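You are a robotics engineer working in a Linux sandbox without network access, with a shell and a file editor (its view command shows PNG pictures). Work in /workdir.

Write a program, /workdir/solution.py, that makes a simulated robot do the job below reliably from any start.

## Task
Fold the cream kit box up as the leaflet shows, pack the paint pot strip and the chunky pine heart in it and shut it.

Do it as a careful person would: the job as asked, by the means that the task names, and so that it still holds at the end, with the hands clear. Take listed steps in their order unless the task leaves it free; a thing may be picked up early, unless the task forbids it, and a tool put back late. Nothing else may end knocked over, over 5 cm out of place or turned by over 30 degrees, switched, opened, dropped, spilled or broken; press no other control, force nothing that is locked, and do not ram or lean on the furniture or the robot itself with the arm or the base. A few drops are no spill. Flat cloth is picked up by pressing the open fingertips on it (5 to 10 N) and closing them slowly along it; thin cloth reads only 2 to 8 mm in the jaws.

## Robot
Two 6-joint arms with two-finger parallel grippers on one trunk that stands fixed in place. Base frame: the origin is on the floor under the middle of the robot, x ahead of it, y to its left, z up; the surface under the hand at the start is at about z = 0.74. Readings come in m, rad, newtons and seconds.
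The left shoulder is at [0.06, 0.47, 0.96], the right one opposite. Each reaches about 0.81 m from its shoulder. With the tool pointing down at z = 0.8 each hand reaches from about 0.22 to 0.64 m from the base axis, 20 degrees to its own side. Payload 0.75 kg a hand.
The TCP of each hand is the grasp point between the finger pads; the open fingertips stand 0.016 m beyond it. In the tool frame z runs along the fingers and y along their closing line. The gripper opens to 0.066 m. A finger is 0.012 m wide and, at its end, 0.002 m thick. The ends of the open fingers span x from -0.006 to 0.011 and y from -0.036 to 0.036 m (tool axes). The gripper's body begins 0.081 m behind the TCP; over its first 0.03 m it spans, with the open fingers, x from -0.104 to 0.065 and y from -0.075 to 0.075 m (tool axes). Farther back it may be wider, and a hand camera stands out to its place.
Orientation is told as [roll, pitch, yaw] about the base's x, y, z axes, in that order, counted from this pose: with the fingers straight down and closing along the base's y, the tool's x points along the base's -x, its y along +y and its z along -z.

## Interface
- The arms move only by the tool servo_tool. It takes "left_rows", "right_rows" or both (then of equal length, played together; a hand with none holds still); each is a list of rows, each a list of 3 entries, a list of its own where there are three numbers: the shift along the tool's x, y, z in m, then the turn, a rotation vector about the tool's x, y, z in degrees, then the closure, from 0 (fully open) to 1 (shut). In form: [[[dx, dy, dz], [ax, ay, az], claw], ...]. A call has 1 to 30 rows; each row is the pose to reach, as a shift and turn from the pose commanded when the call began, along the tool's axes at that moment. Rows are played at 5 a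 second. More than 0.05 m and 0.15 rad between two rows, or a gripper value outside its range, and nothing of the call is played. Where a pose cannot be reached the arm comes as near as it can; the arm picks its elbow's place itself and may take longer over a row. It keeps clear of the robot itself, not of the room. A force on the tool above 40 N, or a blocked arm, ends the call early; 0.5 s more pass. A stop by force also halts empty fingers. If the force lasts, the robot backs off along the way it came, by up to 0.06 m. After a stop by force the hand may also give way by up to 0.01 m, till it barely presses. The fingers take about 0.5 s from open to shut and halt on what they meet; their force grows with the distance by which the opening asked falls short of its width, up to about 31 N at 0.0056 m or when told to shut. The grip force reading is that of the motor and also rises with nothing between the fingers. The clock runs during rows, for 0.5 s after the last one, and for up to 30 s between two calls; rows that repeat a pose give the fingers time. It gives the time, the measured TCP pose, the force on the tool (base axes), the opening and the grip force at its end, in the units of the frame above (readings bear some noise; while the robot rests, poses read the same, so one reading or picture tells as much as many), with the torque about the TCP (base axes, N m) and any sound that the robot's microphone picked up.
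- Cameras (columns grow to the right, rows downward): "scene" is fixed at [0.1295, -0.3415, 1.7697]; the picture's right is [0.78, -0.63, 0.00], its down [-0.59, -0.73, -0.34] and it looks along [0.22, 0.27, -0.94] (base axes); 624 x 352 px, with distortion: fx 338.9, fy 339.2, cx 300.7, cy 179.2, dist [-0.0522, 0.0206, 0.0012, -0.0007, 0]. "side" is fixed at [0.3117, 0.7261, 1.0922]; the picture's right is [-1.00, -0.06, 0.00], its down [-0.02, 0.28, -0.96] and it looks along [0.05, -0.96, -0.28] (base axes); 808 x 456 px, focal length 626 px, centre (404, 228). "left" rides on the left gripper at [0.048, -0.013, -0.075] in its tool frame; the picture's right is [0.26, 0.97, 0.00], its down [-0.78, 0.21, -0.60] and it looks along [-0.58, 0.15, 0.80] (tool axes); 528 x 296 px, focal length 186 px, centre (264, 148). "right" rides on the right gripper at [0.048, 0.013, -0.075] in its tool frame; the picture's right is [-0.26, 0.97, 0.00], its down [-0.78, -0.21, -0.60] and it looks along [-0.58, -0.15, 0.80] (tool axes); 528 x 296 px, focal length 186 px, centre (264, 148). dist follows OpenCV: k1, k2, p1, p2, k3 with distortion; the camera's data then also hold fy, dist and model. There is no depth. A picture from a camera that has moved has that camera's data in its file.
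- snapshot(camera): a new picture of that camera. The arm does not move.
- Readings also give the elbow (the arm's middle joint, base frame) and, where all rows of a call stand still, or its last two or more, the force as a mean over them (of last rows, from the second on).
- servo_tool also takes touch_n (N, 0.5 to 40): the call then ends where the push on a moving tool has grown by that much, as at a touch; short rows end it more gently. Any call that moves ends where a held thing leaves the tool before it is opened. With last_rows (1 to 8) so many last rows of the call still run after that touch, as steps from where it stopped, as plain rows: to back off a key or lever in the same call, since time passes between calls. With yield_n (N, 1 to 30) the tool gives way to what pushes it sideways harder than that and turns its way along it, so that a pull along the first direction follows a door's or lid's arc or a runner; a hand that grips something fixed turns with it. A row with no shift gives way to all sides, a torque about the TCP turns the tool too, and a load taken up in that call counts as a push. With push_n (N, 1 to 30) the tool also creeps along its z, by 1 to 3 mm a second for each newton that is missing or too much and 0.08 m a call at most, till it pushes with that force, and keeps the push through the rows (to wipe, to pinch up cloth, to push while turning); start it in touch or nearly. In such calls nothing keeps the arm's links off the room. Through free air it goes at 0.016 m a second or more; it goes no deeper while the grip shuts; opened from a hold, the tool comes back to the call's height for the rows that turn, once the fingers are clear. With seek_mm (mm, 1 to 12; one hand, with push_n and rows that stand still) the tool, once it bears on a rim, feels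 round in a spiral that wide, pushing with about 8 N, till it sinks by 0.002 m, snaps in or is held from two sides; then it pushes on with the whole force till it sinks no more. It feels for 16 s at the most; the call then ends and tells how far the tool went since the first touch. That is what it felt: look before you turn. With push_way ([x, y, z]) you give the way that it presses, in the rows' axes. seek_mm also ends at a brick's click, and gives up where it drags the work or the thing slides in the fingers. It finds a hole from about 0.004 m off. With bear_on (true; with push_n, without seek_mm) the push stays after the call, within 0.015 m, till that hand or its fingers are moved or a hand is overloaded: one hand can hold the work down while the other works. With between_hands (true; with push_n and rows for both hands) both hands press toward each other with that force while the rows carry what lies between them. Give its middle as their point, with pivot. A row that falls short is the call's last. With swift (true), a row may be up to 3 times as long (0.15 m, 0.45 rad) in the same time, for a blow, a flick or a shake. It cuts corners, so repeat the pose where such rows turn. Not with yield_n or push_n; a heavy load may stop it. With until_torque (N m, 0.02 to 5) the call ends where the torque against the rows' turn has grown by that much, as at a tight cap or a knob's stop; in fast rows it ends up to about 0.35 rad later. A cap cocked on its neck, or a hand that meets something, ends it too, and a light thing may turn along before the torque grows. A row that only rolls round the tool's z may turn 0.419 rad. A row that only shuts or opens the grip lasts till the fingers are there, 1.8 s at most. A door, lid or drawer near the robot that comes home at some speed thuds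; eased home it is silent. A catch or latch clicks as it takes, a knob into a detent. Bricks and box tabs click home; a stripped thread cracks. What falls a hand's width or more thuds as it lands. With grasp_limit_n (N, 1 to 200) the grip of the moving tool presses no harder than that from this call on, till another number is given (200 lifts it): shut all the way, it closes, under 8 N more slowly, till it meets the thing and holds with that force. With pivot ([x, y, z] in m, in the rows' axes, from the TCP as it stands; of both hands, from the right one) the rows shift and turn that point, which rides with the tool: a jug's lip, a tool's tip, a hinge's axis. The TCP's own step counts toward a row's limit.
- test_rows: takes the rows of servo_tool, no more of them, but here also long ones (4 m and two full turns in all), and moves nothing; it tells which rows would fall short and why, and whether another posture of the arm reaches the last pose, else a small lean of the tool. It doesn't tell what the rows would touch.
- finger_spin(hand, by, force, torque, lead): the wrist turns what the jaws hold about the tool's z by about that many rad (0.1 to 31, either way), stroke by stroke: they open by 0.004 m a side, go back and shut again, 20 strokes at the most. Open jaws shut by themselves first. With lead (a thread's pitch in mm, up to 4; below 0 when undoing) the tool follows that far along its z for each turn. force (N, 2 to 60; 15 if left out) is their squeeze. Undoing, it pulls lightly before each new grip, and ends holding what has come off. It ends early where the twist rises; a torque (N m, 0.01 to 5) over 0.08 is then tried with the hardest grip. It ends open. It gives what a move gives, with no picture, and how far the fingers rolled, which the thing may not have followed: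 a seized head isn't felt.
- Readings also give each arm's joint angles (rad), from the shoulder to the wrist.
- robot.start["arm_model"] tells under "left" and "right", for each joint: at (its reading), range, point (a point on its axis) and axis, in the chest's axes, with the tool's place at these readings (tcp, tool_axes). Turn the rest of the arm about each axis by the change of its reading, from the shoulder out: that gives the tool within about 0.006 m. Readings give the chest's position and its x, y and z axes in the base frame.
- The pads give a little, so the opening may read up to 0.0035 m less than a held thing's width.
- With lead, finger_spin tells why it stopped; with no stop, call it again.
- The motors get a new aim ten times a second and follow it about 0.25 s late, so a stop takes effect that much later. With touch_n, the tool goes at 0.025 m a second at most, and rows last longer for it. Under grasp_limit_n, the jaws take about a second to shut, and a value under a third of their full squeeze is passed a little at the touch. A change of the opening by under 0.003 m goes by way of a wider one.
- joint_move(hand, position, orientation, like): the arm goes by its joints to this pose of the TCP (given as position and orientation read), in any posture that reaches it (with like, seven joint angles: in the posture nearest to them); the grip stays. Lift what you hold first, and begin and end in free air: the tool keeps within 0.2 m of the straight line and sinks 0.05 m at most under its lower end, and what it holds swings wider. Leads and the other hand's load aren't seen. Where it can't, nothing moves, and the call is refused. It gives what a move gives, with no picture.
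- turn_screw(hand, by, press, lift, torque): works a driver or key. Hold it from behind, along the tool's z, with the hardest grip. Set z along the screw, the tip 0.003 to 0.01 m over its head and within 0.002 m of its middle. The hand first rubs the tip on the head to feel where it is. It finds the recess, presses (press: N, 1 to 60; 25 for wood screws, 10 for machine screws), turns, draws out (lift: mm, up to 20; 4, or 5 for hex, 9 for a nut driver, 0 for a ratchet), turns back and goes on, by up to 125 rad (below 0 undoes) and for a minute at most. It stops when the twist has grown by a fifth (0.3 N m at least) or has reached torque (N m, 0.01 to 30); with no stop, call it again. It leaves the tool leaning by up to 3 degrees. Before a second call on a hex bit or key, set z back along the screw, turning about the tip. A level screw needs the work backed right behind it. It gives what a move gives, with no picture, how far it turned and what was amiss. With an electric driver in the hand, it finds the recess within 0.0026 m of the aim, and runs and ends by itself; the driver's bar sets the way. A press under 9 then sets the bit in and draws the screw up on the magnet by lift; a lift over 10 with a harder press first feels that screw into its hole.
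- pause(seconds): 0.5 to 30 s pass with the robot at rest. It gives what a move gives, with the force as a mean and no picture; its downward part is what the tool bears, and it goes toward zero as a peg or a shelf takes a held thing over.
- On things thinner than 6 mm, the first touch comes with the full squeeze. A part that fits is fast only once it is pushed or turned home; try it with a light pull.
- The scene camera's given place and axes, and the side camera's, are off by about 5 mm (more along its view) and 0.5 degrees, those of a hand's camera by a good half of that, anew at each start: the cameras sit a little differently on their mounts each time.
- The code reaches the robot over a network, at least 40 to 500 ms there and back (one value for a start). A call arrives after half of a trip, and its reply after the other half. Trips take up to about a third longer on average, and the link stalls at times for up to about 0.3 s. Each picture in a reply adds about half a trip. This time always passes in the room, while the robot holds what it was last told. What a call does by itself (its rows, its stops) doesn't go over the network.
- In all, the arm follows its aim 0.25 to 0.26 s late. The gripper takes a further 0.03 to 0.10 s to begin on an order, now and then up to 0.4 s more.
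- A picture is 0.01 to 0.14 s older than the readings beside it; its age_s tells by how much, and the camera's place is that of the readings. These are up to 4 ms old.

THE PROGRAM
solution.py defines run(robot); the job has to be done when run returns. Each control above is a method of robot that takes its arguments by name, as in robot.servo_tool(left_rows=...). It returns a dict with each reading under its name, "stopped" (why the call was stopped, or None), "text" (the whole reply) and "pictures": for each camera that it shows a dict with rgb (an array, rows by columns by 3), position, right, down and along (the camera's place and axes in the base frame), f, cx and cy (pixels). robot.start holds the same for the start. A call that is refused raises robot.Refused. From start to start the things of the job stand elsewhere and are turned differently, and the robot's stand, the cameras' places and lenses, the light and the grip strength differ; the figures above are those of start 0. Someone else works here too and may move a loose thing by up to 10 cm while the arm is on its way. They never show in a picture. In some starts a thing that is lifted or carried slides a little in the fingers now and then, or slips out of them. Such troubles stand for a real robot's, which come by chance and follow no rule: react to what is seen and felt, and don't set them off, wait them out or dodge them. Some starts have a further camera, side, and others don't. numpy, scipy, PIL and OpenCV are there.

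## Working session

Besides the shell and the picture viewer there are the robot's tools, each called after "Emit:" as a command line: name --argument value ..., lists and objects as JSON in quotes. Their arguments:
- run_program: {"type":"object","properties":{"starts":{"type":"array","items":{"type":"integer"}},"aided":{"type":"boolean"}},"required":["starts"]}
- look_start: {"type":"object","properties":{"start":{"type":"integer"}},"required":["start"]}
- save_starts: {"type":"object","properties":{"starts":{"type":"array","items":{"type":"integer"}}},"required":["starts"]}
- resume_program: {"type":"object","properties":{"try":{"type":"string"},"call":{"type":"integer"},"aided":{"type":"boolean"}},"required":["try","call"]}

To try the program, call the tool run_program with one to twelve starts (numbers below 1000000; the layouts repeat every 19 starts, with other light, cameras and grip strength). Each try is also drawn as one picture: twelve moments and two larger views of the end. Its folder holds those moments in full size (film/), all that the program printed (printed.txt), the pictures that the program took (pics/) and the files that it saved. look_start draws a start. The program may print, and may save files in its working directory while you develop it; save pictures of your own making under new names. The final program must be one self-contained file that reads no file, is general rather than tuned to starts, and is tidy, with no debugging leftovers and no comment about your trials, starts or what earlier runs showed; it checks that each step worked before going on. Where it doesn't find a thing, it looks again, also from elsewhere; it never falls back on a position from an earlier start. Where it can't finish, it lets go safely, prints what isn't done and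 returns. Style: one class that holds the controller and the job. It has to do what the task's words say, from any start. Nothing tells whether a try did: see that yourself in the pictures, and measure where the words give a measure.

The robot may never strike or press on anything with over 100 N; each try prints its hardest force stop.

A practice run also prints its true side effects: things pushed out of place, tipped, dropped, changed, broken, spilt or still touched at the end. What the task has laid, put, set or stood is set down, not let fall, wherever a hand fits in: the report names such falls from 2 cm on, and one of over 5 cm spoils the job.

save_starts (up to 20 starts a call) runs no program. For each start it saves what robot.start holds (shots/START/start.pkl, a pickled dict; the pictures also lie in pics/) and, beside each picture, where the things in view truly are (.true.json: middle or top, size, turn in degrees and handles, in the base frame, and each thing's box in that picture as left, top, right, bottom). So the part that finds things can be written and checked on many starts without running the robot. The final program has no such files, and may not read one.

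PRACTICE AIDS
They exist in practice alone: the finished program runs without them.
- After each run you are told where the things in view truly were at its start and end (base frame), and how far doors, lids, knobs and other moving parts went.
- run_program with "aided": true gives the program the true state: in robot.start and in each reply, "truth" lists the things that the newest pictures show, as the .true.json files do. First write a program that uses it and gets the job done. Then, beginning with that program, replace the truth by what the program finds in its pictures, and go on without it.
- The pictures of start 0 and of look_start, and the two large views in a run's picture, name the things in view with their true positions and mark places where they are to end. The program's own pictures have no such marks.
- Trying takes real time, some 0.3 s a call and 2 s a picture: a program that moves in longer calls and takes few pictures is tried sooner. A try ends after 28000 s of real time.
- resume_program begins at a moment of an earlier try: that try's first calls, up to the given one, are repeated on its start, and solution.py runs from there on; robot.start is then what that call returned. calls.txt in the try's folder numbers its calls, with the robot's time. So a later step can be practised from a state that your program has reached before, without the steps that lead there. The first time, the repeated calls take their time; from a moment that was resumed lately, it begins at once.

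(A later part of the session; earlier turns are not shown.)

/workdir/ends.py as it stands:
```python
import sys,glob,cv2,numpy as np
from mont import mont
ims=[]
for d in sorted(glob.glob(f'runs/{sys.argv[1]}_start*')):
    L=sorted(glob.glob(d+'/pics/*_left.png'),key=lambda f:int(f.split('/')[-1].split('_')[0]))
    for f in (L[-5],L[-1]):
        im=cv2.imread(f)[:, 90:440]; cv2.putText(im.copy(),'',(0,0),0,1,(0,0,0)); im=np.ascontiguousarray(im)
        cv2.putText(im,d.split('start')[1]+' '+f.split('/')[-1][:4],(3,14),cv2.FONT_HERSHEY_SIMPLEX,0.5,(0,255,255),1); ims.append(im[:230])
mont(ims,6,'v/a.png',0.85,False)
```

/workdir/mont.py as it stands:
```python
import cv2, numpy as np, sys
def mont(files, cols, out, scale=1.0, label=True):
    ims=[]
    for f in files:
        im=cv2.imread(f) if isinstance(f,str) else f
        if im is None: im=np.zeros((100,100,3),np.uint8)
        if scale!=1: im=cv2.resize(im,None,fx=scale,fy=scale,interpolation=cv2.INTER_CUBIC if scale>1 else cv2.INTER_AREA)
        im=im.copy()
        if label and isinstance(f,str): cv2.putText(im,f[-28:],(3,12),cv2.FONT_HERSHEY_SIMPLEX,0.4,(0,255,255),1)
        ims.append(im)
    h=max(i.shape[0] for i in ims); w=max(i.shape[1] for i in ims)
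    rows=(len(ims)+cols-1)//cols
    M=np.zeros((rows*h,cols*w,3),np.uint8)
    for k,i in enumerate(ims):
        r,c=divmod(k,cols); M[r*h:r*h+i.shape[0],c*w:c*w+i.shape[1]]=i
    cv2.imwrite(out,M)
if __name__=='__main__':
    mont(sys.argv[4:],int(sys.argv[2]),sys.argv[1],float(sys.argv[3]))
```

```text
truly, at the start (base frame, m): cream kit box middle [0.36, -0.172, 0.741], turned 164.0 degrees; paint pot strip middle [0.356, 0.31, 0.752], turned -130.0 degrees; cream kit box inside top [0.359, -0.173, 0.742], turned 164.0 degrees; chunky pine heart middle [0.412, 0.193, 0.75], turned -155.0 degrees; cream kit box right front ear middle [0.29, -0.041, 0.741], turned to -0.0 degrees (shut 90.0, open 0.0); cream kit box right side middle [0.261, -0.144, 0.741], turned to -0.0 degrees (shut 90.0, open 0.0); blue sock middle [0.599, 0.345, 0.744], its own corners (two of the hem, then the upper outer ends) [[0.458, 0.383, 0.745], [0.591, 0.28, 0.745], [0.751, 0.352, 0.746], [0.724, 0.403, 0.747]], the middle of its top edge [0.571, 0.35, 0.741], 100% lying open; cream kit box front wall middle [0.388, -0.069, 0.741], turned to -0.0 degrees (shut 90.0, open 0.0); cream kit box wall top middle [0.396, -0.041, 0.741], turned to -0.0 degrees (shut 90.0, open 0.0); cream kit box inner wall middle [0.404, -0.013, 0.741], turned to -0.0 degrees (shut 90.0, open 0.0); cream kit box right back ear middle [0.233, -0.247, 0.741], turned to 0.0 degrees (shut 90.0, open 0.0); blue sock middle [0.599, 0.44, 0.744], its own corners (two of the hem, then the upper outer ends) [[0.458, 0.478, 0.745], [0.591, 0.375, 0.745], [0.751, 0.447, 0.746], [0.724, 0.498, 0.747]], the middle of its top edge [0.57, 0.445, 0.741], 100% lying open; cream kit box back wall middle [0.331, -0.275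, 0.741], turned to -0.0 degrees (shut 90.0, open 0.0); cream kit box left front ear middle [0.487, -0.096, 0.741], turned to -0.0 degrees (shut 90.0, open 0.0); cream kit box left side middle [0.459, -0.199, 0.741], turned to -0.0 degrees (shut 90.0, open 0.0); cream kit box left back ear middle [0.43, -0.302, 0.741], turned to 0.0 degrees (shut 90.0, open 0.0)
truly, at the end (base frame, m): cream kit box middle [0.356, -0.029, 0.741], turned 178.0 degrees; paint pot strip middle [0.35, -0.059, 0.754], turned 180.0 degrees; cream kit box inside top [0.356, -0.031, 0.742], turned 178.0 degrees; chunky pine heart middle [0.347, -0.014, 0.752], turned -137.0 degrees; cream kit box back wall middle [0.353, -0.111, 0.768], turned to 87.7 degrees (shut 90.0, open 0.0); cream kit box right back ear middle [0.306, -0.105, 0.768], turned to 89.5 degrees (shut 90.0, open 0.0); cream kit box left back ear middle [0.401, -0.109, 0.768], turned to 89.5 degrees (shut 90.0, open 0.0); blue sock middle [0.599, 0.44, 0.744], its own corners (two of the hem, then the upper outer ends) [[0.458, 0.478, 0.745], [0.591, 0.375, 0.745], [0.751, 0.447, 0.746], [0.724, 0.498, 0.747]], the middle of its top edge [0.57, 0.445, 0.741], 100% lying open; blue sock middle [0.599, 0.345, 0.744], its own corners (two of the hem, then the upper outer ends) [[0.458, 0.383, 0.745], [0.591, 0.28, 0.745], [0.751, 0.352, 0.746], [0.724, 0.403, 0.747]], the middle of its top edge [0.571, 0.35, 0.741], 100% lying open; cream kit box wall top middle [0.359, 0.049, 0.794], turned to 93.3 degrees (shut 90.0, open 0.0); cream kit box right front ear middle [0.312, 0.05, 0.768], turned to 89.6 degrees (shut 90.0, open 0.0); cream kit box front wall middle [0.359, 0.052, 0.768], turned to 89.5 degrees (shut 90.0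, open 0.0); cream kit box lid middle [0.356, -0.035, 0.793], turned to 93.0 degrees (shut 90.0, open 0.0); cream kit box inner wall middle [0.359, 0.045, 0.767], turned to 85.9 degrees (shut 90.0, open 0.0); cream kit box lid flap middle [0.359, 0.042, 0.77], turned to 86.8 degrees (shut 90.0, open 0.0); tea towel middle [0.607, -0.6, 0.761], its own corners [[0.721, -0.511, 0.754], [0.718, -0.597, 0.75], [0.511, -0.692, 0.741], [0.638, -0.559, 0.786]], 21% lying open
truly, parts that move: cream kit box right front ear turns from 90 (shut) to 0 (open) degrees: -0 at the start, -37.8 to 162.7 on the way, 89.6 at the end; cream kit box right side turns from 90 (shut) to 0 (open) degrees: -0 at the start, -0 to 150.5 on the way, 89.6 at the end; cream kit box front wall turns from 90 (shut) to 0 (open) degrees: -0 at the start, -0.2 to 90.5 on the way, 89.5 at the end; cream kit box wall top turns from 90 (shut) to 0 (open) degrees: -0 at the start, -0 to 95.7 on the way, 93.3 at the end; cream kit box inner wall turns from 90 (shut) to 0 (open) degrees: -0 at the start, -1 to 126.9 on the way, 85.9 at the end; cream kit box right back ear turns from 90 (shut) to 0 (open) degrees: 0 at the start, -37.7 to 161.8 on the way, 89.5 at the end; cream kit box back wall turns from 90 (shut) to 0 (open) degrees: -0 at the start, -4.2 to 87.9 on the way, 87.7 at the end; cream kit box left front ear turns from 90 (shut) to 0 (open) degrees: -0 at the start, -29.1 to 160.6 on the way, 89.6 at the end

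start 418: the program ran to its end; ended at 1714 s after 829 calls; force stops 1, the hardest at 41 N; side effects: none; picture: runs/120_start418/film.png
truly, at the start (base frame, m): cream kit box middle [0.438, -0.236, 0.741], turned 143.0 degrees; paint pot strip middle [0.532, 0.143, 0.752], turned 20.0 degrees; cream kit box inside top [0.437, -0.237, 0.742], turned 143.0 degrees; chunky pine heart middle [0.381, 0.161, 0.75], turned -122.0 degrees; cream kit box right side middle [0.356, -0.174, 0.741], turned to -0.0 degrees (shut 90.0, open 0.0); cream kit box right front ear middle [0.421, -0.089, 0.741], turned to -0.0 degrees (shut 90.0, open 0.0); cream kit box right back ear middle [0.292, -0.259, 0.741], turned to 0.0 degrees (shut 90.0, open 0.0); cream kit box front wall middle [0.503, -0.151, 0.741], turned to -0.0 degrees (shut 90.0, open 0.0); cream kit box back wall middle [0.374, -0.321, 0.741], turned to -0.0 degrees (shut 90.0, open 0.0); cream kit box wall top middle [0.52, -0.128, 0.741], turned to -0.0 degrees (shut 90.0, open 0.0); cream kit box inner wall middle [0.538, -0.105, 0.741], turned to -0.0 degrees (shut 90.0, open 0.0); cream kit box left side middle [0.52, -0.298, 0.741], turned to -0.0 degrees (shut 90.0, open 0.0); cream kit box left front ear middle [0.584, -0.213, 0.741], turned to -0.0 degrees (shut 90.0, open 0.0); cream kit box left back ear middle [0.455, -0.383, 0.741], turned to 0.0 degrees (shut 90.0, open 0.0); cream kit box right lid wing middle [0.236, -0.35, 0.741], turned to 0.0 degrees (shut 90.0, open 0.0); cream kit box lid middle [0.312, -0.403, 0.741], turned to 0.0 degrees (shut 90.0, open 0.0)
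truly, at the end (base frame, m): cream kit box middle [0.347, -0.017, 0.741], turned 179.0 degrees; paint pot strip middle [0.342, -0.047, 0.754], turned 2.0 degrees; cream kit box inside top [0.347, -0.018, 0.742], turned 179.0 degrees; chunky pine heart middle [0.34, 0.008, 0.752], turned -135.0 degrees; cream kit box back wall middle [0.345, -0.098, 0.768], turned to 87.8 degrees (shut 90.0, open 0.0); cream kit box right back ear middle [0.298, -0.094, 0.768], turned to 89.5 degrees (shut 90.0, open 0.0); cream kit box left back ear middle [0.393, -0.096, 0.768], turned to 89.5 degrees (shut 90.0, open 0.0); cream kit box wall top middle [0.348, 0.061, 0.794], turned to 92.8 degrees (shut 90.0, open 0.0); cream kit box right front ear middle [0.301, 0.062, 0.768], turned to 89.6 degrees (shut 90.0, open 0.0); cream kit box front wall middle [0.348, 0.064, 0.768], turned to 89.5 degrees (shut 90.0, open 0.0); cream kit box inner wall middle [0.348, 0.058, 0.768], turned to 86.4 degrees (shut 90.0, open 0.0); cream kit box lid flap middle [0.348, 0.054, 0.767], turned to 85.7 degrees (shut 90.0, open 0.0); cream kit box left front ear middle [0.396, 0.06, 0.768], turned to 89.6 degrees (shut 90.0, open 0.0); cream kit box lid middle [0.347, -0.023, 0.791], turned to 94.1 degrees (shut 90.0, open 0.0); cream kit box right lid wing middle [0.274, -0.019, 0.771], turned to 88.6 degrees (shut 90.0, open 0.0); blue sock middle [0.649, 0.39, 0.744], its own corners (two of the hem, then the upper outer ends) [[0.508, 0.427, 0.745], [0.641, 0.324, 0.745], [0.801, 0.397, 0.746], [0.774, 0.447, 0.747]], the middle of its top edge [0.621, 0.395, 0.741], 100% lying open
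truly, parts that move: cream kit box right side turns from 90 (shut) to 0 (open) degrees: -0 at the start, -0 to 149.7 on the way, 89.6 at the end; cream kit box right front ear turns from 90 (shut) to 0 (open) degrees: -0 at the start, -34.5 to 160 on the way, 89.6 at the end; cream kit box right back ear turns from 90 (shut) to 0 (open) degrees: 0 at the start, -34.4 to 161.7 on the way, 89.5 at the end; cream kit box front wall turns from 90 (shut) to 0 (open) degrees: -0 at the start, -0.2 to 90.5 on the way, 89.5 at the end; cream kit box back wall turns from 90 (shut) to 0 (open) degrees: -0 at the start, -4 to 88.3 on the way, 87.8 at the end; cream kit box wall top turns from 90 (shut) to 0 (open) degrees: -0 at the start, -0.7 to 95.8 on the way, 92.8 at the end; cream kit box inner wall turns from 90 (shut) to 0 (open) degrees: -0 at the start, -0.2 to 143.8 on the way, 86.4 at the end; cream kit box left side turns from 90 (shut) to 0 (open) degrees: -0 at the start, -0 to 149.2 on the way, 89.6 at the end

start 427: the program ran to its end; ended at 1383 s after 666 calls; force stops 0; side effects: none; picture: runs/120_start427/film.png
truly, at the start (base frame, m): cream kit box middle [0.316, -0.032, 0.741], turned 169.0 degrees; paint pot strip middle [0.411, 0.261, 0.752], turned -72.0 degrees; cream kit box inside top [0.316, -0.034, 0.742], turned 169.0 degrees; chunky pine heart middle [0.313, 0.252, 0.75], turned 165.0 degrees; cream kit box left side middle [0.417, -0.051, 0.741], turned to -0.0 degrees (shut 90.0, open 0.0); cream kit box back wall middle [0.296, -0.137, 0.741], turned to -0.0 degrees (shut 90.0, open 0.0); cream kit box left back ear middle [0.397, -0.156, 0.741], turned to 0.0 degrees (shut 90.0, open 0.0); cream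 kit box front wall middle [0.336, 0.073, 0.741], turned to -0.0 degrees (shut 90.0, open 0.0); cream kit box left front ear middle [0.437, 0.054, 0.741], turned to -0.0 degrees (shut 90.0, open 0.0); cream kit box right side middle [0.215, -0.013, 0.741], turned to -0.0 degrees (shut 90.0, open 0.0); cream kit box wall top middle [0.341, 0.102, 0.741], turned to -0.0 degrees (shut 90.0, open 0.0); cream kit box right back ear middle [0.196, -0.118, 0.741], turned to 0.0 degrees (shut 90.0, open 0.0); cream kit box inner wall middle [0.347, 0.13, 0.741], turned to 0.0 degrees (shut 90.0, open 0.0); cream kit box right front ear middle [0.235, 0.092, 0.741], turned to -0.0 degrees (shut 90.0, open 0.0); cream kit box lid middle [0.277, -0.238, 0.741], turned to 0.0 degrees (shut 90.0, open 0.0); cream kit box left lid wing middle [0.368, -0.259, 0.741], turned to 0.0 degrees (shut 90.0, open 0.0)
truly, at the end (base frame, m): cream kit box middle [0.35, -0.021, 0.741], turned 179.0 degrees; paint pot strip middle [0.342, -0.049, 0.754], turned -177.0 degrees; cream kit box inside top [0.35, -0.022, 0.742], turned 179.0 degrees; chunky pine heart middle [0.354, 0.004, 0.752], turned 46.0 degrees; blue sock middle [0.549, 0.44, 0.744], its own corners (two of the hem, then the upper outer ends) [[0.408, 0.477, 0.745], [0.541, 0.374, 0.745], [0.701, 0.447, 0.746], [0.674, 0.497, 0.747]], the middle of its top edge [0.521, 0.445, 0.741], 100% lying open; blue sock middle [0.549, 0.345, 0.744], its own corners (two of the hem, then the upper outer ends) [[0.408, 0.382, 0.745], [0.541, 0.279, 0.745], [0.701, 0.352, 0.746], [0.674, 0.402, 0.747]], the middle of its top edge [0.521, 0.35, 0.741], 100% lying open; cream kit box back wall middle [0.349, -0.102, 0.768], turned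 to 87.7 degrees (shut 90.0, open 0.0); cream kit box right back ear middle [0.301, -0.098, 0.768], turned to 89.5 degrees (shut 90.0, open 0.0); cream kit box left back ear middle [0.397, -0.099, 0.768], turned to 89.5 degrees (shut 90.0, open 0.0); tea towel middle [0.557, -0.6, 0.761], its own corners [[0.67, -0.511, 0.754], [0.667, -0.597, 0.75], [0.461, -0.693, 0.741], [0.588, -0.559, 0.786]], 21% lying open; cream kit box wall top middle [0.351, 0.057, 0.794], turned to 92.6 degrees (shut 90.0, open 0.0); kit box leaflet middle [0.659, -0.244, 0.873], turned -84.0 degrees; cream kit box right front ear middle [0.304, 0.058, 0.768], turned to 89.6 degrees (shut 90.0, open 0.0); cream kit box front wall middle [0.351, 0.06, 0.768], turned to 89.5 degrees (shut 90.0, open 0.0); cream kit box inner wall middle [0.351, 0.054, 0.768], turned to 86.6 degrees (shut 90.0, open 0.0); cream kit box lid middle [0.35, -0.027, 0.792], turned to 93.6 degrees (shut 90.0, open 0.0)
truly, parts that move: cream kit box left side turns from 90 (shut) to 0 (open) degrees: -0 at the start, -0 to 149.2 on the way, 89.5 at the end; cream kit box back wall turns from 90 (shut) to 0 (open) degrees: -0 at the start, -4.8 to 87.7 on the way, 87.7 at the end; cream kit box left back ear turns from 90 (shut) to 0 (open) degrees: 0 at the start, -30.6 to 162.1 on the way, 89.5 at the end; cream kit box front wall turns from 90 (shut) to 0 (open) degrees: -0 at the start, -0.2 to 90.5 on the way, 89.5 at the end; cream kit box left front ear turns from 90 (shut) to 0 (open) degrees: -0 at the start, -30.6 to 159.7 on the way, 89.6 at the end; cream kit box right side turns from 90 (shut) to 0 (open) degrees: -0 at the start, -0 to 149.6 on the way, 89.6 at the end; cream kit box wall top turns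 from 90 (shut) to 0 (open) degrees: -0 at the start, -0.4 to 95 on the way, 92.6 at the end; cream kit box right back ear turns from 90 (shut) to 0 (open) degrees: 0 at the start, -33.7 to 161.9 on the way, 89.5 at the end

start 440: the program ran to its end; ended at 1416 s after 708 calls; force stops 0; side effects: none; picture: runs/120_start440/film.png
truly, at the start (base frame, m): cream kit box middle [0.311, -0.225, 0.741], turned 156.0 degrees; paint pot strip middle [0.315, 0.099, 0.752], turned -149.0 degrees; cream kit box inside top [0.31, -0.227, 0.742], turned 156.0 degrees; chunky pine heart middle [0.576, -0.069, 0.75], turned -84.0 degrees; cream kit box inner wall middle [0.377, -0.075, 0.741], turned to -0.0 degrees (shut 90.0, open 0.0); cream kit box wall top middle [0.366, -0.101, 0.741], turned to -0.0 degrees (shut 90.0, open 0.0); cream kit box right front ear middle [0.26, -0.086, 0.741], turned to -0.0 degrees (shut 90.0, open 0.0); cream kit box left back ear middle [0.361, -0.364, 0.741], turned to 0.0 degrees (shut 90.0, open 0.0); cream kit box front wall middle [0.354, -0.127, 0.741], turned to -0.0 degrees (shut 90.0, open 0.0); cream kit box left side middle [0.404, -0.267, 0.741], turned to -0.0 degrees (shut 90.0, open 0.0); cream kit box back wall middle [0.267, -0.323, 0.741], turned to -0.0 degrees (shut 90.0, open 0.0); cream kit box left lid wing middle [0.309, -0.458, 0.741], turned to 0.0 degrees (shut 90.0, open 0.0); cream kit box lid middle [0.226, -0.417, 0.741], turned to 0.0 degrees (shut 90.0, open 0.0); cream kit box left front ear middle [0.448, -0.169, 0.741], turned to -0.0 degrees (shut 90.0, open 0.0); blue sock middle [0.549, 0.145, 0.744], its own corners (two of the hem, then the upper outer ends)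 [[0.408, 0.182, 0.745], [0.541, 0.079, 0.745], [0.701, 0.152, 0.746], [0.674, 0.202, 0.747]], the middle of its top edge [0.521, 0.15, 0.741], 100% lying open; kit box leaflet middle [0.643, -0.439, 0.873], turned -72.0 degrees
truly, at the end (base frame, m): cream kit box middle [0.351, -0.022, 0.741], turned 177.0 degrees; paint pot strip middle [0.348, -0.051, 0.754], turned -3.0 degrees; cream kit box inside top [0.351, -0.023, 0.742], turned 177.0 degrees; chunky pine heart middle [0.345, 0.002, 0.752], turned -138.0 degrees; cream kit box back wall middle [0.347, -0.103, 0.768], turned to 87.7 degrees (shut 90.0, open 0.0); cream kit box right back ear middle [0.299, -0.097, 0.767], turned to 89.5 degrees (shut 90.0, open 0.0); kit box leaflet middle [0.643, -0.439, 0.873], turned -72.0 degrees; cream kit box left back ear middle [0.395, -0.102, 0.768], turned to 89.5 degrees (shut 90.0, open 0.0); blue sock middle [0.549, 0.24, 0.744], its own corners (two of the hem, then the upper outer ends) [[0.408, 0.277, 0.745], [0.541, 0.174, 0.745], [0.701, 0.247, 0.746], [0.674, 0.297, 0.747]], the middle of its top edge [0.521, 0.245, 0.741], 100% lying open; cream kit box wall top middle [0.355, 0.056, 0.794], turned to 93.1 degrees (shut 90.0, open 0.0); cream kit box right front ear middle [0.308, 0.058, 0.767], turned to 89.6 degrees (shut 90.0, open 0.0); cream kit box front wall middle [0.355, 0.059, 0.768], turned to 89.5 degrees (shut 90.0, open 0.0); cream kit box inner wall middle [0.354, 0.053, 0.768], turned to 86.1 degrees (shut 90.0, open 0.0); cream kit box lid flap middle [0.354, 0.049, 0.769], turned to 86.4 degrees (shut 90.0, open 0.0); cream kit box left front ear middle [0.402, 0.054, 0.768], turned to 89.6 degrees (shut 90.0, open 0.0); cream kit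 box lid middle [0.351, -0.028, 0.792], turned to 93.4 degrees (shut 90.0, open 0.0)
truly, parts that move: cream kit box inner wall turns from 90 (shut) to 0 (open) degrees: -0 at the start, -0.1 to 139.6 on the way, 86.1 at the end; cream kit box wall top turns from 90 (shut) to 0 (open) degrees: -0 at the start, -0.6 to 95.6 on the way, 93.1 at the end; cream kit box right front ear turns from 90 (shut) to 0 (open) degrees: -0 at the start, -41 to 162.1 on the way, 89.6 at the end; cream kit box left back ear turns from 90 (shut) to 0 (open) degrees: 0 at the start, -30.9 to 164.5 on the way, 89.5 at the end; cream kit box front wall turns from 90 (shut) to 0 (open) degrees: -0 at the start, -0.6 to 90.5 on the way, 89.5 at the end; cream kit box left side turns from 90 (shut) to 0 (open) degrees: -0 at the start, -0 to 149.1 on the way, 89.6 at the end; cream kit box back wall turns from 90 (shut) to 0 (open) degrees: -0 at the start, -2.8 to 87.7 on the way, 87.7 at the end; cream kit box left lid wing turns from 90 (shut) to 0 (open) degrees: 0 at the start, 0 to 156.6 on the way, 90.4 at the end

start 445: the program ran to its end; ended at 1258 s after 649 calls; force stops 0; side effects: none; picture: runs/120_start445/film.png
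truly, at the start (base frame, m): cream kit box middle [0.416, -0.164, 0.741], turned 164.0 degrees; paint pot strip middle [0.528, 0.185, 0.752], turned 98.0 degrees; cream kit box inside top [0.416, -0.166, 0.742], turned 164.0 degrees; chunky pine heart middle [0.292, 0.105, 0.75], turned 92.0 degrees; cream kit box back wall middle [0.387, -0.267, 0.741], turned to -0.0 degrees (shut 90.0, open 0.0); cream kit box right back ear middle [0.289, -0.239, 0.741], turned to 0.0 degrees (shut 90.0, open 0.0); cream kit box right side middle [0.317, -0.136, 0.741], turned to -0.0 degrees (shut 90.0, open 0.0); cream kit box left back ear middle [0.486, -0.294, 0.741], turned to 0.0 degrees (shut 90.0, open 0.0); cream kit box lid middle [0.359, -0.366, 0.741], turned to 0.0 degrees (shut 90.0, open 0.0); cream kit box left side middle [0.515, -0.192, 0.741], turned to -0.0 degrees (shut 90.0, open 0.0); cream kit box right lid wing middle [0.269, -0.344, 0.741], turned to 0.0 degrees (shut 90.0, open 0.0); cream kit box right front ear middle [0.346, -0.033, 0.741], turned to -0.0 degrees (shut 90.0, open 0.0); cream kit box front wall middle [0.445, -0.061, 0.741], turned to -0.0 degrees (shut 90.0, open 0.0); cream kit box inner wall middle [0.461, -0.005, 0.741], turned to -0.0 degrees (shut 90.0, open 0.0); cream kit box wall top middle [0.453, -0.033, 0.741], turned to -0.0 degrees (shut 90.0, open 0.0); cream kit box left lid wing middle [0.447, -0.394, 0.741], turned to 0.0 degrees (shut 90.0, open 0.0)
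truly, at the end (base frame, m): cream kit box middle [0.347, -0.024, 0.741], turned 178.0 degrees; paint pot strip middle [0.341, -0.053, 0.754], turned 179.0 degrees; cream kit box inside top [0.347, -0.025, 0.742], turned 178.0 degrees; chunky pine heart middle [0.337, 0.001, 0.752], turned -136.0 degrees; cream kit box back wall middle [0.344, -0.106, 0.768], turned to 87.8 degrees (shut 90.0, open 0.0); cream kit box left back ear middle [0.392, -0.103, 0.768], turned to 89.5 degrees (shut 90.0, open 0.0); blue sock middle [0.599, 0.44, 0.744], its own corners (two of the hem, then the upper outer ends) [[0.458, 0.478, 0.745], [0.591, 0.375, 0.745], [0.751, 0.447, 0.746], [0.724, 0.498, 0.747]], the middle of its top edge [0.57, 0.445, 0.741], 100% lying open; blue sock middle [0.599, 0.345, 0.744], its own corners (two of the hem, then the upper outer ends) [[0.458, 0.383, 0.745], [0.591, 0.28, 0.745], [0.751, 0.352, 0.746], [0.724, 0.403, 0.747]], the middle of its top edge [0.571, 0.35, 0.741], 100% lying open; cream kit box wall top middle [0.349, 0.054, 0.794], turned to 92.9 degrees (shut 90.0, open 0.0); cream kit box right front ear middle [0.302, 0.055, 0.767], turned to 89.6 degrees (shut 90.0, open 0.0); cream kit box front wall middle [0.349, 0.057, 0.768], turned to 89.5 degrees (shut 90.0, open 0.0); cream kit box inner wall middle [0.349, 0.051, 0.768], turned to 86.3 degrees (shut 90.0, open 0.0); cream kit box lid flap middle [0.349, 0.047, 0.767], turned to 85.6 degrees (shut 90.0, open 0.0); cream kit box left front ear middle [0.396, 0.053, 0.768], turned to 89.6 degrees (shut 90.0, open 0.0); cream kit box lid middle [0.346, -0.03, 0.791], turned to 94.2 degrees (shut 90.0, open 0.0); tea towel middle [0.607, -0.6, 0.761], its own corners [[0.721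, -0.511, 0.754], [0.718, -0.597, 0.75], [0.511, -0.692, 0.741], [0.638, -0.559, 0.786]], 21% lying open
truly, parts that move: cream kit box back wall turns from 90 (shut) to 0 (open) degrees: -0 at the start, -2.4 to 87.8 on the way, 87.8 at the end; cream kit box right back ear turns from 90 (shut) to 0 (open) degrees: 0 at the start, -48 to 162.8 on the way, 89.5 at the end; cream kit box right side turns from 90 (shut) to 0 (open) degrees: -0 at the start, -0 to 153 on the way, 91.1 at the end; cream kit box left back ear turns from 90 (shut) to 0 (open) degrees: 0 at the start, -36.4 to 162.8 on the way, 89.5 at the end; cream kit box lid turns from 90 (shut) to 0 (open) degrees: 0 at the start, -0.7 to 104.7 on the way, 94.2 at the end; cream kit box left side turns from 90 (shut) to 0 (open) degrees: -0 at the start, -0 to 150.5 on the way, 89.6 at the end; cream kit box right lid wing turns from 90 (shut) to 0 (open) degrees: 0 at the start, -0.1 to 156 on the way, 90.6 at the end; cream kit box right front ear turns from 90 (shut) to 0 (open) degrees: -0 at the start, -48.1 to 161.6 on the way, 89.6 at the end

start 465: the program ran to its end; ended at 1363 s after 652 calls; force stops 0; side effects: none; picture: runs/120_start465/film.png
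truly, at the start (base frame, m): cream kit box middle [0.316, -0.032, 0.741], turned 169.0 degrees; paint pot strip middle [0.411, 0.262, 0.752], turned -72.0 degrees; cream kit box inside top [0.316, -0.033, 0.742], turned 169.0 degrees; chunky pine heart middle [0.313, 0.252, 0.75], turned 165.0 degrees; cream kit box left side middle [0.417, -0.051, 0.741], turned to -0.0 degrees (shut 90.0, open 0.0); cream kit box back wall middle [0.296, -0.137, 0.741], turned to -0.0 degrees (shut 90.0, open 0.0); cream kit box left back ear middle [0.397, -0.156, 0.741], turned to 0.0 degrees (shut 90.0, open 0.0); cream kit box front wall middle [0.336, 0.073, 0.741], turned to -0.0 degrees (shut 90.0, open 0.0); cream kit box right side middle [0.215, -0.013, 0.741], turned to -0.0 degrees (shut 90.0, open 0.0); cream kit box left front ear middle [0.437, 0.054, 0.741], turned to -0.0 degrees (shut 90.0, open 0.0); cream kit box right back ear middle [0.196, -0.118, 0.741], turned to 0.0 degrees (shut 90.0, open 0.0); cream kit box wall top middle [0.341, 0.102, 0.741], turned to -0.0 degrees (shut 90.0, open 0.0); cream kit box lid middle [0.277, -0.238, 0.741], turned to 0.0 degrees (shut 90.0, open 0.0); cream kit box left lid wing middle [0.368, -0.258, 0.741], turned to 0.0 degrees (shut 90.0, open 0.0); cream kit box right front ear middle [0.235, 0.092, 0.741], turned to -0.0 degrees (shut 90.0, open 0.0); cream kit box inner wall middle [0.347, 0.13, 0.741], turned to 0.0 degrees (shut 90.0, open 0.0)
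truly, at the end (base frame, m): cream kit box middle [0.348, -0.021, 0.741], turned 179.0 degrees; paint pot strip middle [0.343, -0.049, 0.754], turned 180.0 degrees; cream kit box inside top [0.348, -0.023, 0.742], turned 179.0 degrees; chunky pine heart middle [0.354, 0.01, 0.752], turned 43.0 degrees; blue sock middle [0.549, 0.44, 0.744], its own corners (two of the hem, then the upper outer ends) [[0.408, 0.478, 0.745], [0.541, 0.375, 0.745], [0.701, 0.447, 0.746], [0.674, 0.498, 0.747]], the middle of its top edge [0.52, 0.445, 0.741], 100% lying open; blue sock middle [0.549, 0.345, 0.744], its own corners (two of the hem, then the upper outer ends) [[0.408, 0.383, 0.745], [0.541, 0.28, 0.745], [0.701, 0.352, 0.746], [0.674, 0.403, 0.747]], the middle of its top edge [0.521, 0.35, 0.741], 100% lying open; cream kit box back wall middle [0.346, -0.103, 0.768], turned to 87.8 degrees (shut 90.0, open 0.0); cream kit box left back ear middle [0.394, -0.1, 0.768], turned to 89.5 degrees (shut 90.0, open 0.0); tea towel middle [0.557, -0.6, 0.761], its own corners [[0.671, -0.511, 0.754], [0.668, -0.597, 0.75], [0.461, -0.692, 0.741], [0.588, -0.559, 0.786]], 21% lying open; cream kit box wall top middle [0.35, 0.057, 0.794], turned to 92.7 degrees (shut 90.0, open 0.0); cream kit box front wall middle [0.35, 0.059, 0.768], turned to 89.5 degrees (shut 90.0, open 0.0); kit box leaflet middle [0.659, -0.244, 0.873], turned -84.0 degrees; cream kit box inner wall middle [0.35, 0.053, 0.768], turned to 86.5 degrees (shut 90.0, open 0.0); cream kit box lid flap middle [0.35, 0.049, 0.766], turned to 85.4 degrees (shut 90.0, open 0.0); cream kit box lid middle [0.348, -0.028, 0.791], turned to 94.4 degrees (shut 90.0, open 0.0); cream kit box left front ear middle [0.397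, 0.055, 0.768], turned to 89.6 degrees (shut 90.0, open 0.0)
truly, parts that move: cream kit box left side turns from 90 (shut) to 0 (open) degrees: -0 at the start, -0 to 149.7 on the way, 89.6 at the end; cream kit box back wall turns from 90 (shut) to 0 (open) degrees: -0 at the start, -5.4 to 87.8 on the way, 87.8 at the end; cream kit box left back ear turns from 90 (shut) to 0 (open) degrees: 0 at the start, -33.5 to 162.9 on the way, 89.5 at the end; cream kit box front wall turns from 90 (shut) to 0 (open) degrees: -0 at the start, -0.9 to 90.5 on the way, 89.5 at the end; cream kit box right side turns from 90 (shut) to 0 (open) degrees: -0 at the start, -0 to 150.9 on the way, 90.1 at the end; cream kit box left front ear turns from 90 (shut) to 0 (open) degrees: -0 at the start, -33.5 to 160.4 on the way, 89.6 at the end; cream kit box right back ear turns from 90 (shut) to 0 (open) degrees: 0 at the start, -39.2 to 161.8 on the way, 89.5 at the end; cream kit box wall top turns from 90 (shut) to 0 (open) degrees: -0 at the start, -0.8 to 95.5 on the way, 92.7 at the end

start 484: the program ran to its end; ended at 1207 s after 649 calls; force stops 0; side effects: none; picture: runs/120_start484/film.png
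truly, at the start (base frame, m): cream kit box middle [0.316, -0.032, 0.741], turned 169.0 degrees; paint pot strip middle [0.411, 0.261, 0.752], turned -72.0 degrees; cream kit box inside top [0.316, -0.034, 0.742], turned 169.0 degrees; chunky pine heart middle [0.313, 0.252, 0.75], turned 165.0 degrees; cream kit box left side middle [0.417, -0.051, 0.741], turned to -0.0 degrees (shut 90.0, open 0.0); cream kit box front wall middle [0.336, 0.073, 0.741], turned to -0.0 degrees (shut 90.0, open 0.0); cream kit box back wall middle [0.296, -0.137, 0.741], turned to -0.0 degrees (shut 90.0, open 0.0); cream kit box left front ear middle [0.437, 0.054, 0.741], turned to -0.0 degrees (shut 90.0, open 0.0); cream kit box left back ear middle [0.397, -0.156, 0.741], turned to 0.0 degrees (shut 90.0, open 0.0); cream kit box wall top middle [0.341, 0.102, 0.741], turned to -0.0 degrees (shut 90.0, open 0.0); cream kit box right side middle [0.215, -0.013, 0.741], turned to -0.0 degrees (shut 90.0, open 0.0); cream kit box inner wall middle [0.347, 0.13, 0.741], turned to 0.0 degrees (shut 90.0, open 0.0); cream kit box right front ear middle [0.235, 0.092, 0.741], turned to -0.0 degrees (shut 90.0, open 0.0); cream kit box right back ear middle [0.196, -0.118, 0.741], turned to 0.0 degrees (shut 90.0, open 0.0); cream kit box lid middle [0.277, -0.238, 0.741], turned to 0.0 degrees (shut 90.0, open 0.0); cream kit box left lid wing middle [0.368, -0.259, 0.741], turned to 0.0 degrees (shut 90.0, open 0.0)
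truly, at the end (base frame, m): cream kit box middle [0.345, -0.017, 0.741], turned 179.0 degrees; paint pot strip middle [0.342, -0.045, 0.754], turned 179.0 degrees; cream kit box inside top [0.345, -0.018, 0.742], turned 179.0 degrees; chunky pine heart middle [0.351, 0.014, 0.752], turned 45.0 degrees; blue sock middle [0.549, 0.44, 0.744], its own corners (two of the hem, then the upper outer ends) [[0.408, 0.477, 0.745], [0.541, 0.374, 0.745], [0.701, 0.447, 0.746], [0.674, 0.497, 0.747]], the middle of its top edge [0.521, 0.445, 0.741], 100% lying open; blue sock middle [0.549, 0.345, 0.744], its own corners (two of the hem, then the upper outer ends) [[0.408, 0.382, 0.745], [0.541, 0.279, 0.745], [0.701, 0.352, 0.746], [0.674, 0.402, 0.747]], the middle of its top edge [0.521, 0.35, 0.741], 100% lying open; cream kit box back wall middle [0.344, -0.098, 0.768], turned to 87.7 degrees (shut 90.0, open 0.0); cream kit box right back ear middle [0.297, -0.094, 0.767], turned to 89.5 degrees (shut 90.0, open 0.0); cream kit box left back ear middle [0.392, -0.095, 0.768], turned to 89.5 degrees (shut 90.0, open 0.0); cream kit box wall top middle [0.346, 0.061, 0.794], turned to 92.8 degrees (shut 90.0, open 0.0); tea towel middle [0.557, -0.6, 0.761], its own corners [[0.67, -0.511, 0.754], [0.667, -0.597, 0.75], [0.461, -0.693, 0.741], [0.588, -0.559, 0.786]], 21% lying open; cream kit box right front ear middle [0.299, 0.062, 0.767], turned to 89.6 degrees (shut 90.0, open 0.0); cream kit box front wall middle [0.346, 0.064, 0.768], turned to 89.5 degrees (shut 90.0, open 0.0); kit box leaflet middle [0.659, -0.244, 0.873], turned -84.0 degrees; cream kit box inner wall middle [0.346, 0.058, 0.768], turned to 86.4 degrees (shut 90.0, open 0.0); cream kit box lid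 flap middle [0.346, 0.054, 0.769], turned to 86.3 degrees (shut 90.0, open 0.0)
truly, parts that move: cream kit box left side turns from 90 (shut) to 0 (open) degrees: -0 at the start, -0 to 148.3 on the way, 89.6 at the end; cream kit box front wall turns from 90 (shut) to 0 (open) degrees: -0 at the start, -1.1 to 90.5 on the way, 89.5 at the end; cream kit box back wall turns from 90 (shut) to 0 (open) degrees: -0 at the start, -6.5 to 87.7 on the way, 87.7 at the end; cream kit box left front ear turns from 90 (shut) to 0 (open) degrees: -0 at the start, -23.8 to 160.2 on the way, 89.6 at the end; cream kit box left back ear turns from 90 (shut) to 0 (open) degrees: 0 at the start, -24 to 163.3 on the way, 89.5 at the end; cream kit box wall top turns from 90 (shut) to 0 (open) degrees: -0 at the start, -0.7 to 95.6 on the way, 92.8 at the end; cream kit box right side turns from 90 (shut) to 0 (open) degrees: -0 at the start, -0 to 151.8 on the way, 90.3 at the end; cream kit box inner wall turns from 90 (shut) to 0 (open) degrees: 0 at the start, -0.1 to 146.1 on the way, 86.4 at the end
```

```bash
cd /workdir && python3 ends.py 120; for d in runs/120_*; do echo "$d: $(cat $d/printed.txt | head -5)"; done; grep -n -i "force\|stopp" runs/120_start418/calls.txt | head; grep -n -i "force\|stopp" runs/119_start409/calls.txt runs/119_start410/calls.txt | head; head -5 runs/120_start418/calls.txt
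```

```text
runs/120_start412: 
runs/120_start413: 
runs/120_start414: 
runs/120_start415: 
runs/120_start416: 
runs/120_start417: 
runs/120_start418: 
runs/120_start427: 
runs/120_start440: 
runs/120_start445: 
runs/120_start465: 
runs/120_start484: 
1 1.0 s joint_move
2 2.0 s joint_move
3 5.0 s servo_tool
4 5.4 s snapshot
5 8.3 s servo_tool
```

View /workdir/v/a.png

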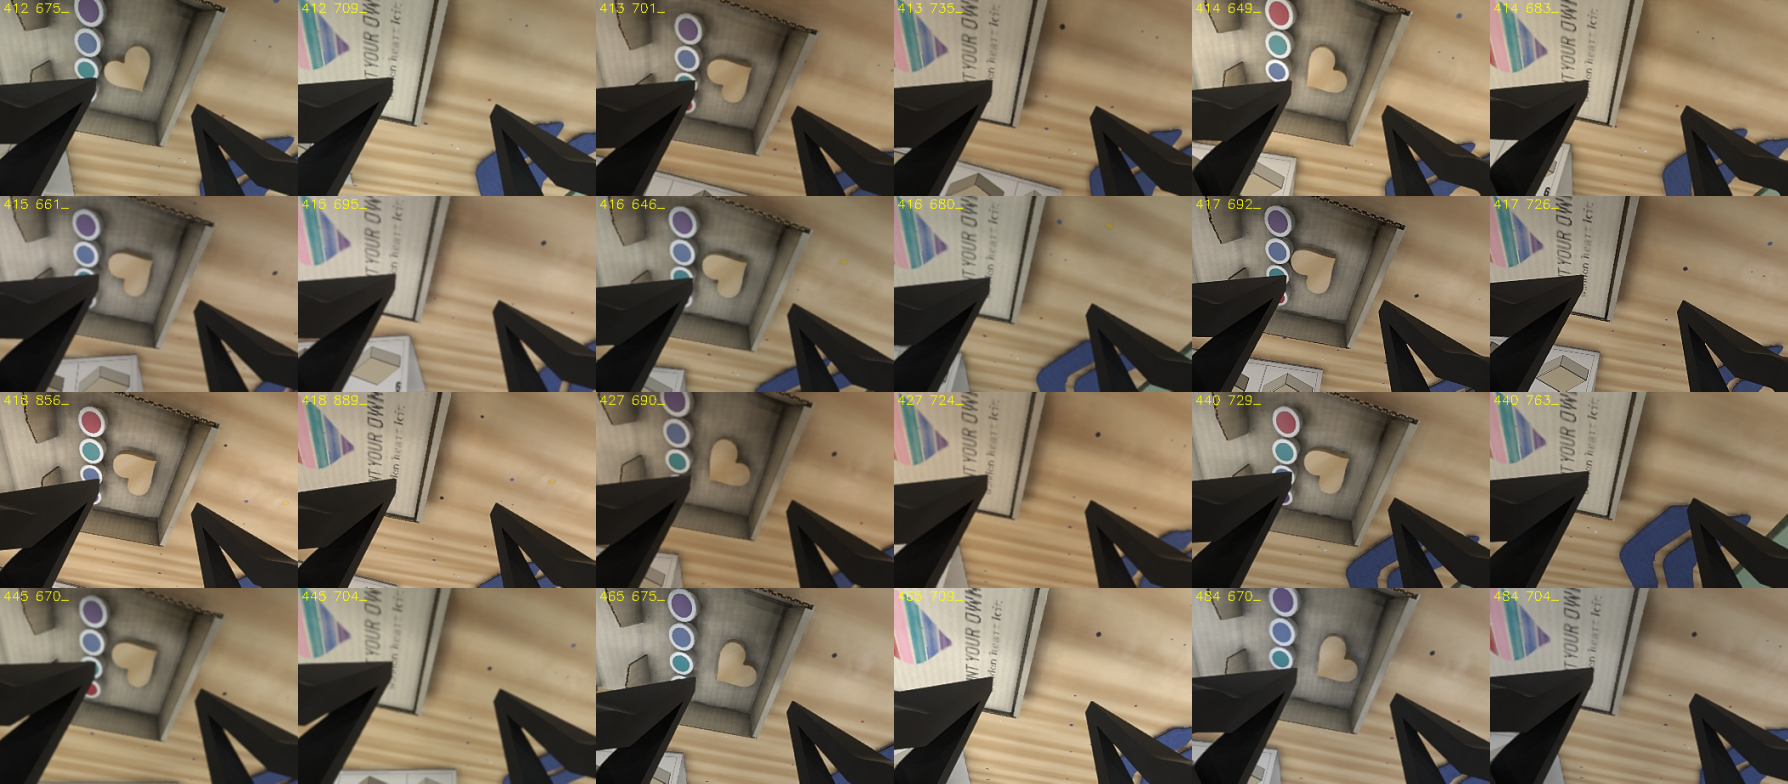

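View /workdir/runs/120_start418/film.png

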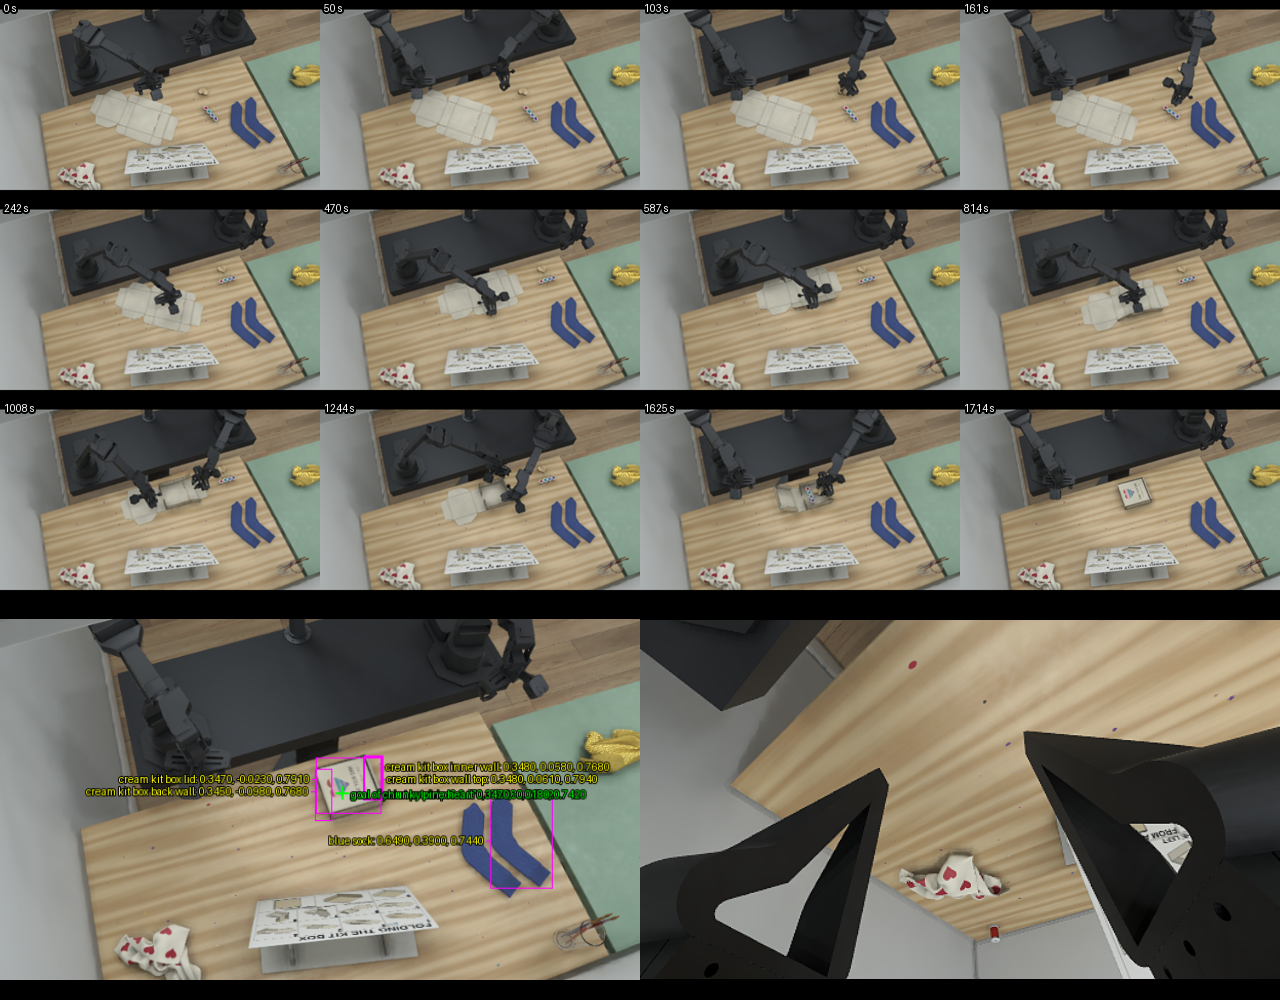

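```bash
cd /workdir && cmp solution.py old/sol_119.py && echo same; ls v | head -80; grep -n "    def " solution.py | wc -l; sed -n 1,40p solution.py; tail -75 solution.py
```

```text
same
a.png
b.png
c.png
136
"""Folds the cream kit box as its leaflet shows, packs the paint pot strip and the pine heart in it and shuts it."""
import re
from types import SimpleNamespace

import cv2
import numpy as np
from scipy.spatial.transform import Rotation

X, Y, Z = np.eye(3)
HANDS = ("left", "right")
SIDE = {"left": 1, "right": -1}
OTHER = {"left": "right", "right": "left"}
TABLE = 0.74
CARD = 0.002
TABLE_FRICTION = 0.5

JOINTS = [0, 1, 3, 4, 5, 6]
DOWN = np.diag([-1.0, 1.0, -1.0])
TIP = np.array([0.003, 0, 0.0175])
SLACK = np.zeros(6)
# Of each joint: its play, and how far it gives per N m under a load on the tool and under the arm's own weight.
PLAY = np.radians([0.14, 0.8, 0.48, 0.1, 0.22, 0.2])
GIVE = np.radians([0.85, 0.25, 0.22, 0.6, 0.4, 1.2])
SAG = np.radians(0.128)
# How far an arm's readings may be off: six joints, its stand, and the shift and turn of the camera on its mount.
DOUBT = np.r_[np.radians([1, 1, 1, 2, 3, 5]), [0.004] * 3, [0.003] * 3, [0.005] * 3]
# In the tool frame: an open finger's outline (up its ridge, across its end, down its pad) and the corners of the gripper's body.
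FINGER = np.array([[12.27, 42.02, -4], [8.38, 32.78, 16], [-1.63, 32.64, 16], [-8.19, 34.28, -4]]) / 1000
BODY = np.array([[x, y, z] for x in (-0.104, 0.065) for y in (-0.075, 0.075) for z in (-0.081, -0.111)])
# The robot keeps these points of the tool frame 0.04 m off its own stand, whose upper front edge is at this x and z.
HULL = np.array([[0, 33, -40], [0, -33, -40], [0, 46, -85], [0, -46, -85], [-85, 0, -109], [31, 0, -81]]) / 1000
STAND = np.array([0.175, 0.83])
# Poses that turn every joint while the camera sees the blank: spin, lean, pitch, x, y toward the own side, height.
SIGHTS = [(0, 0, -20, 0.30, 0, 0.16), (60, 20, 0, 0.34, 0.02, 0.12), (95, 0, 20, 0.38, 0.10, 0.10), (105, 25, 0, 0.35, 0.03, 0.11),
          (-60, 10, 0, 0.31, 0.12, 0.12), (-90, 30, -10, 0.33, 0, 0.09), (0, 30, 10, 0.33, 0, 0.09)]
SIGHTS_ACROSS = [(30, 45, 0, 0.3, 0, 0.12), (0, 40, -10, 0.3, 0, 0.12), (-75, 0, -15, 0.3, 0, 0.14), (-90, 30, -10, 0.33, 0, 0.09),
                 (-100, 0, 15, 0.38, 0, 0.12)]

# The blank in mm (x to the box's right, y toward its lid). Of each panel: its parent, a point of its crease, the way
# from the crease into the panel, and its outline (the right half of those in the middle).
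        self.nudge("right", self.astride(31.5, 54, 59, 23))

    def shut(self):
        self.survey(0.004, back=4, lid=4, flap=4)
        self.lower_lid()
        self.tuck_flap()
        self.nudge("left", self.poke(-90, 90), self.poke(-58, 75, 30), self.poke(-58, 56, 30))
        self.wait(5)
        self.nudge("right", self.astride(34, 65, 66, 20), self.astride(60, 140, 66, 20))
        self.nudge("left", self.poke(-58, 70, 30), self.poke(-80, 140, 30))
        self.box.update(back=89, lid=92, flap=86)
        self.survey(back=4, lid=8)
        self.go("left", self.vantage("left", self.spot(0, -80, 50), self.upright("left"), 0.18))
        view, before = self.look("left"), np.array([[self.spot(x, -94, 35) for x in range(-40, 41, 10)]])
        if sample(wood_in(view), project(view, before), 0).mean() < 0.4:
            self.box.update(lid=85, flap=45)
            raise RuntimeError("the flap is outside the front wall")
        if self.box["back"] + self.box["lid"] < 177:
            raise RuntimeError("the lid doesn't stay shut")

    # ---- The job ----

    def withdraw(self):
        """Lets go of the card and draws both hands back the way they point."""
        for hand in HANDS:
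            try:
                if self.opening(hand) < 50:
                    self.release(hand, 14)
                p, R = self.aimed(hand)
                if p[2] < self.headroom(hand):
                    self.move(hand, (p - 0.01 * R[:, 2], R, None, SLACK), (p - 0.04 * R[:, 2] + 0.04 * Z,), step=0.015)
                self.move(hand, (None, None, 0), grasp_limit_n=200)
            except RuntimeError:
                continue

    def run(self):
        ears = [name for name in PANELS if "ear" in name]
        steps = [("finding the box", self.learn_arms, []),
                 ("clearing the work place", self.park, []),
                 ("laying the box out", self.lay_out, []),
                 ("folding the sides up", self.fold_sides, ["left side", "right side"]),
                 ("folding the ears in", self.fold_ears, ears),
                 ("rolling the front wall over", self.fold_front, ["front", "ridge", "inner"]),
                 ("folding the lid, its wings and its flap", self.fold_lid, ["back", "lid", "left wing", "right wing", "flap"]),
                 ("packing the strip and the heart", self.pack, ["back", "lid"]),
                 ("shutting the lid", self.shut, ["back", "lid", "flap"])]
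        for hand in HANDS:
            self.find_fingers(hand)
        for done, (what, step, panels) in enumerate(steps):
            trouble = self.attempt(step, panels)
            if trouble:
                print(f"Not done, because {trouble}:", "; ".join(what for what, _, _ in steps[done:]))
                break
        self.attempt(lambda: self.aside(*HANDS), [])

    def attempt(self, step, panels):
        """Does a step; after trouble, draws back, looks at these panels anew and tries again. Gives the lasting trouble."""
        trouble = None
        for _ in range(6):
            try:
                for hand in HANDS:
                    self.settle(hand)
                if trouble and panels:
                    self.survey(0.02, **{name: 20 for name in panels})
                    self.survey(0.005, **{name: 6 for name in panels})
                step()
                return None
            except RuntimeError as error:
                trouble = str(error)
                self.withdraw()
        return trouble


def run(robot):
    BoxPacker(robot).run()
```

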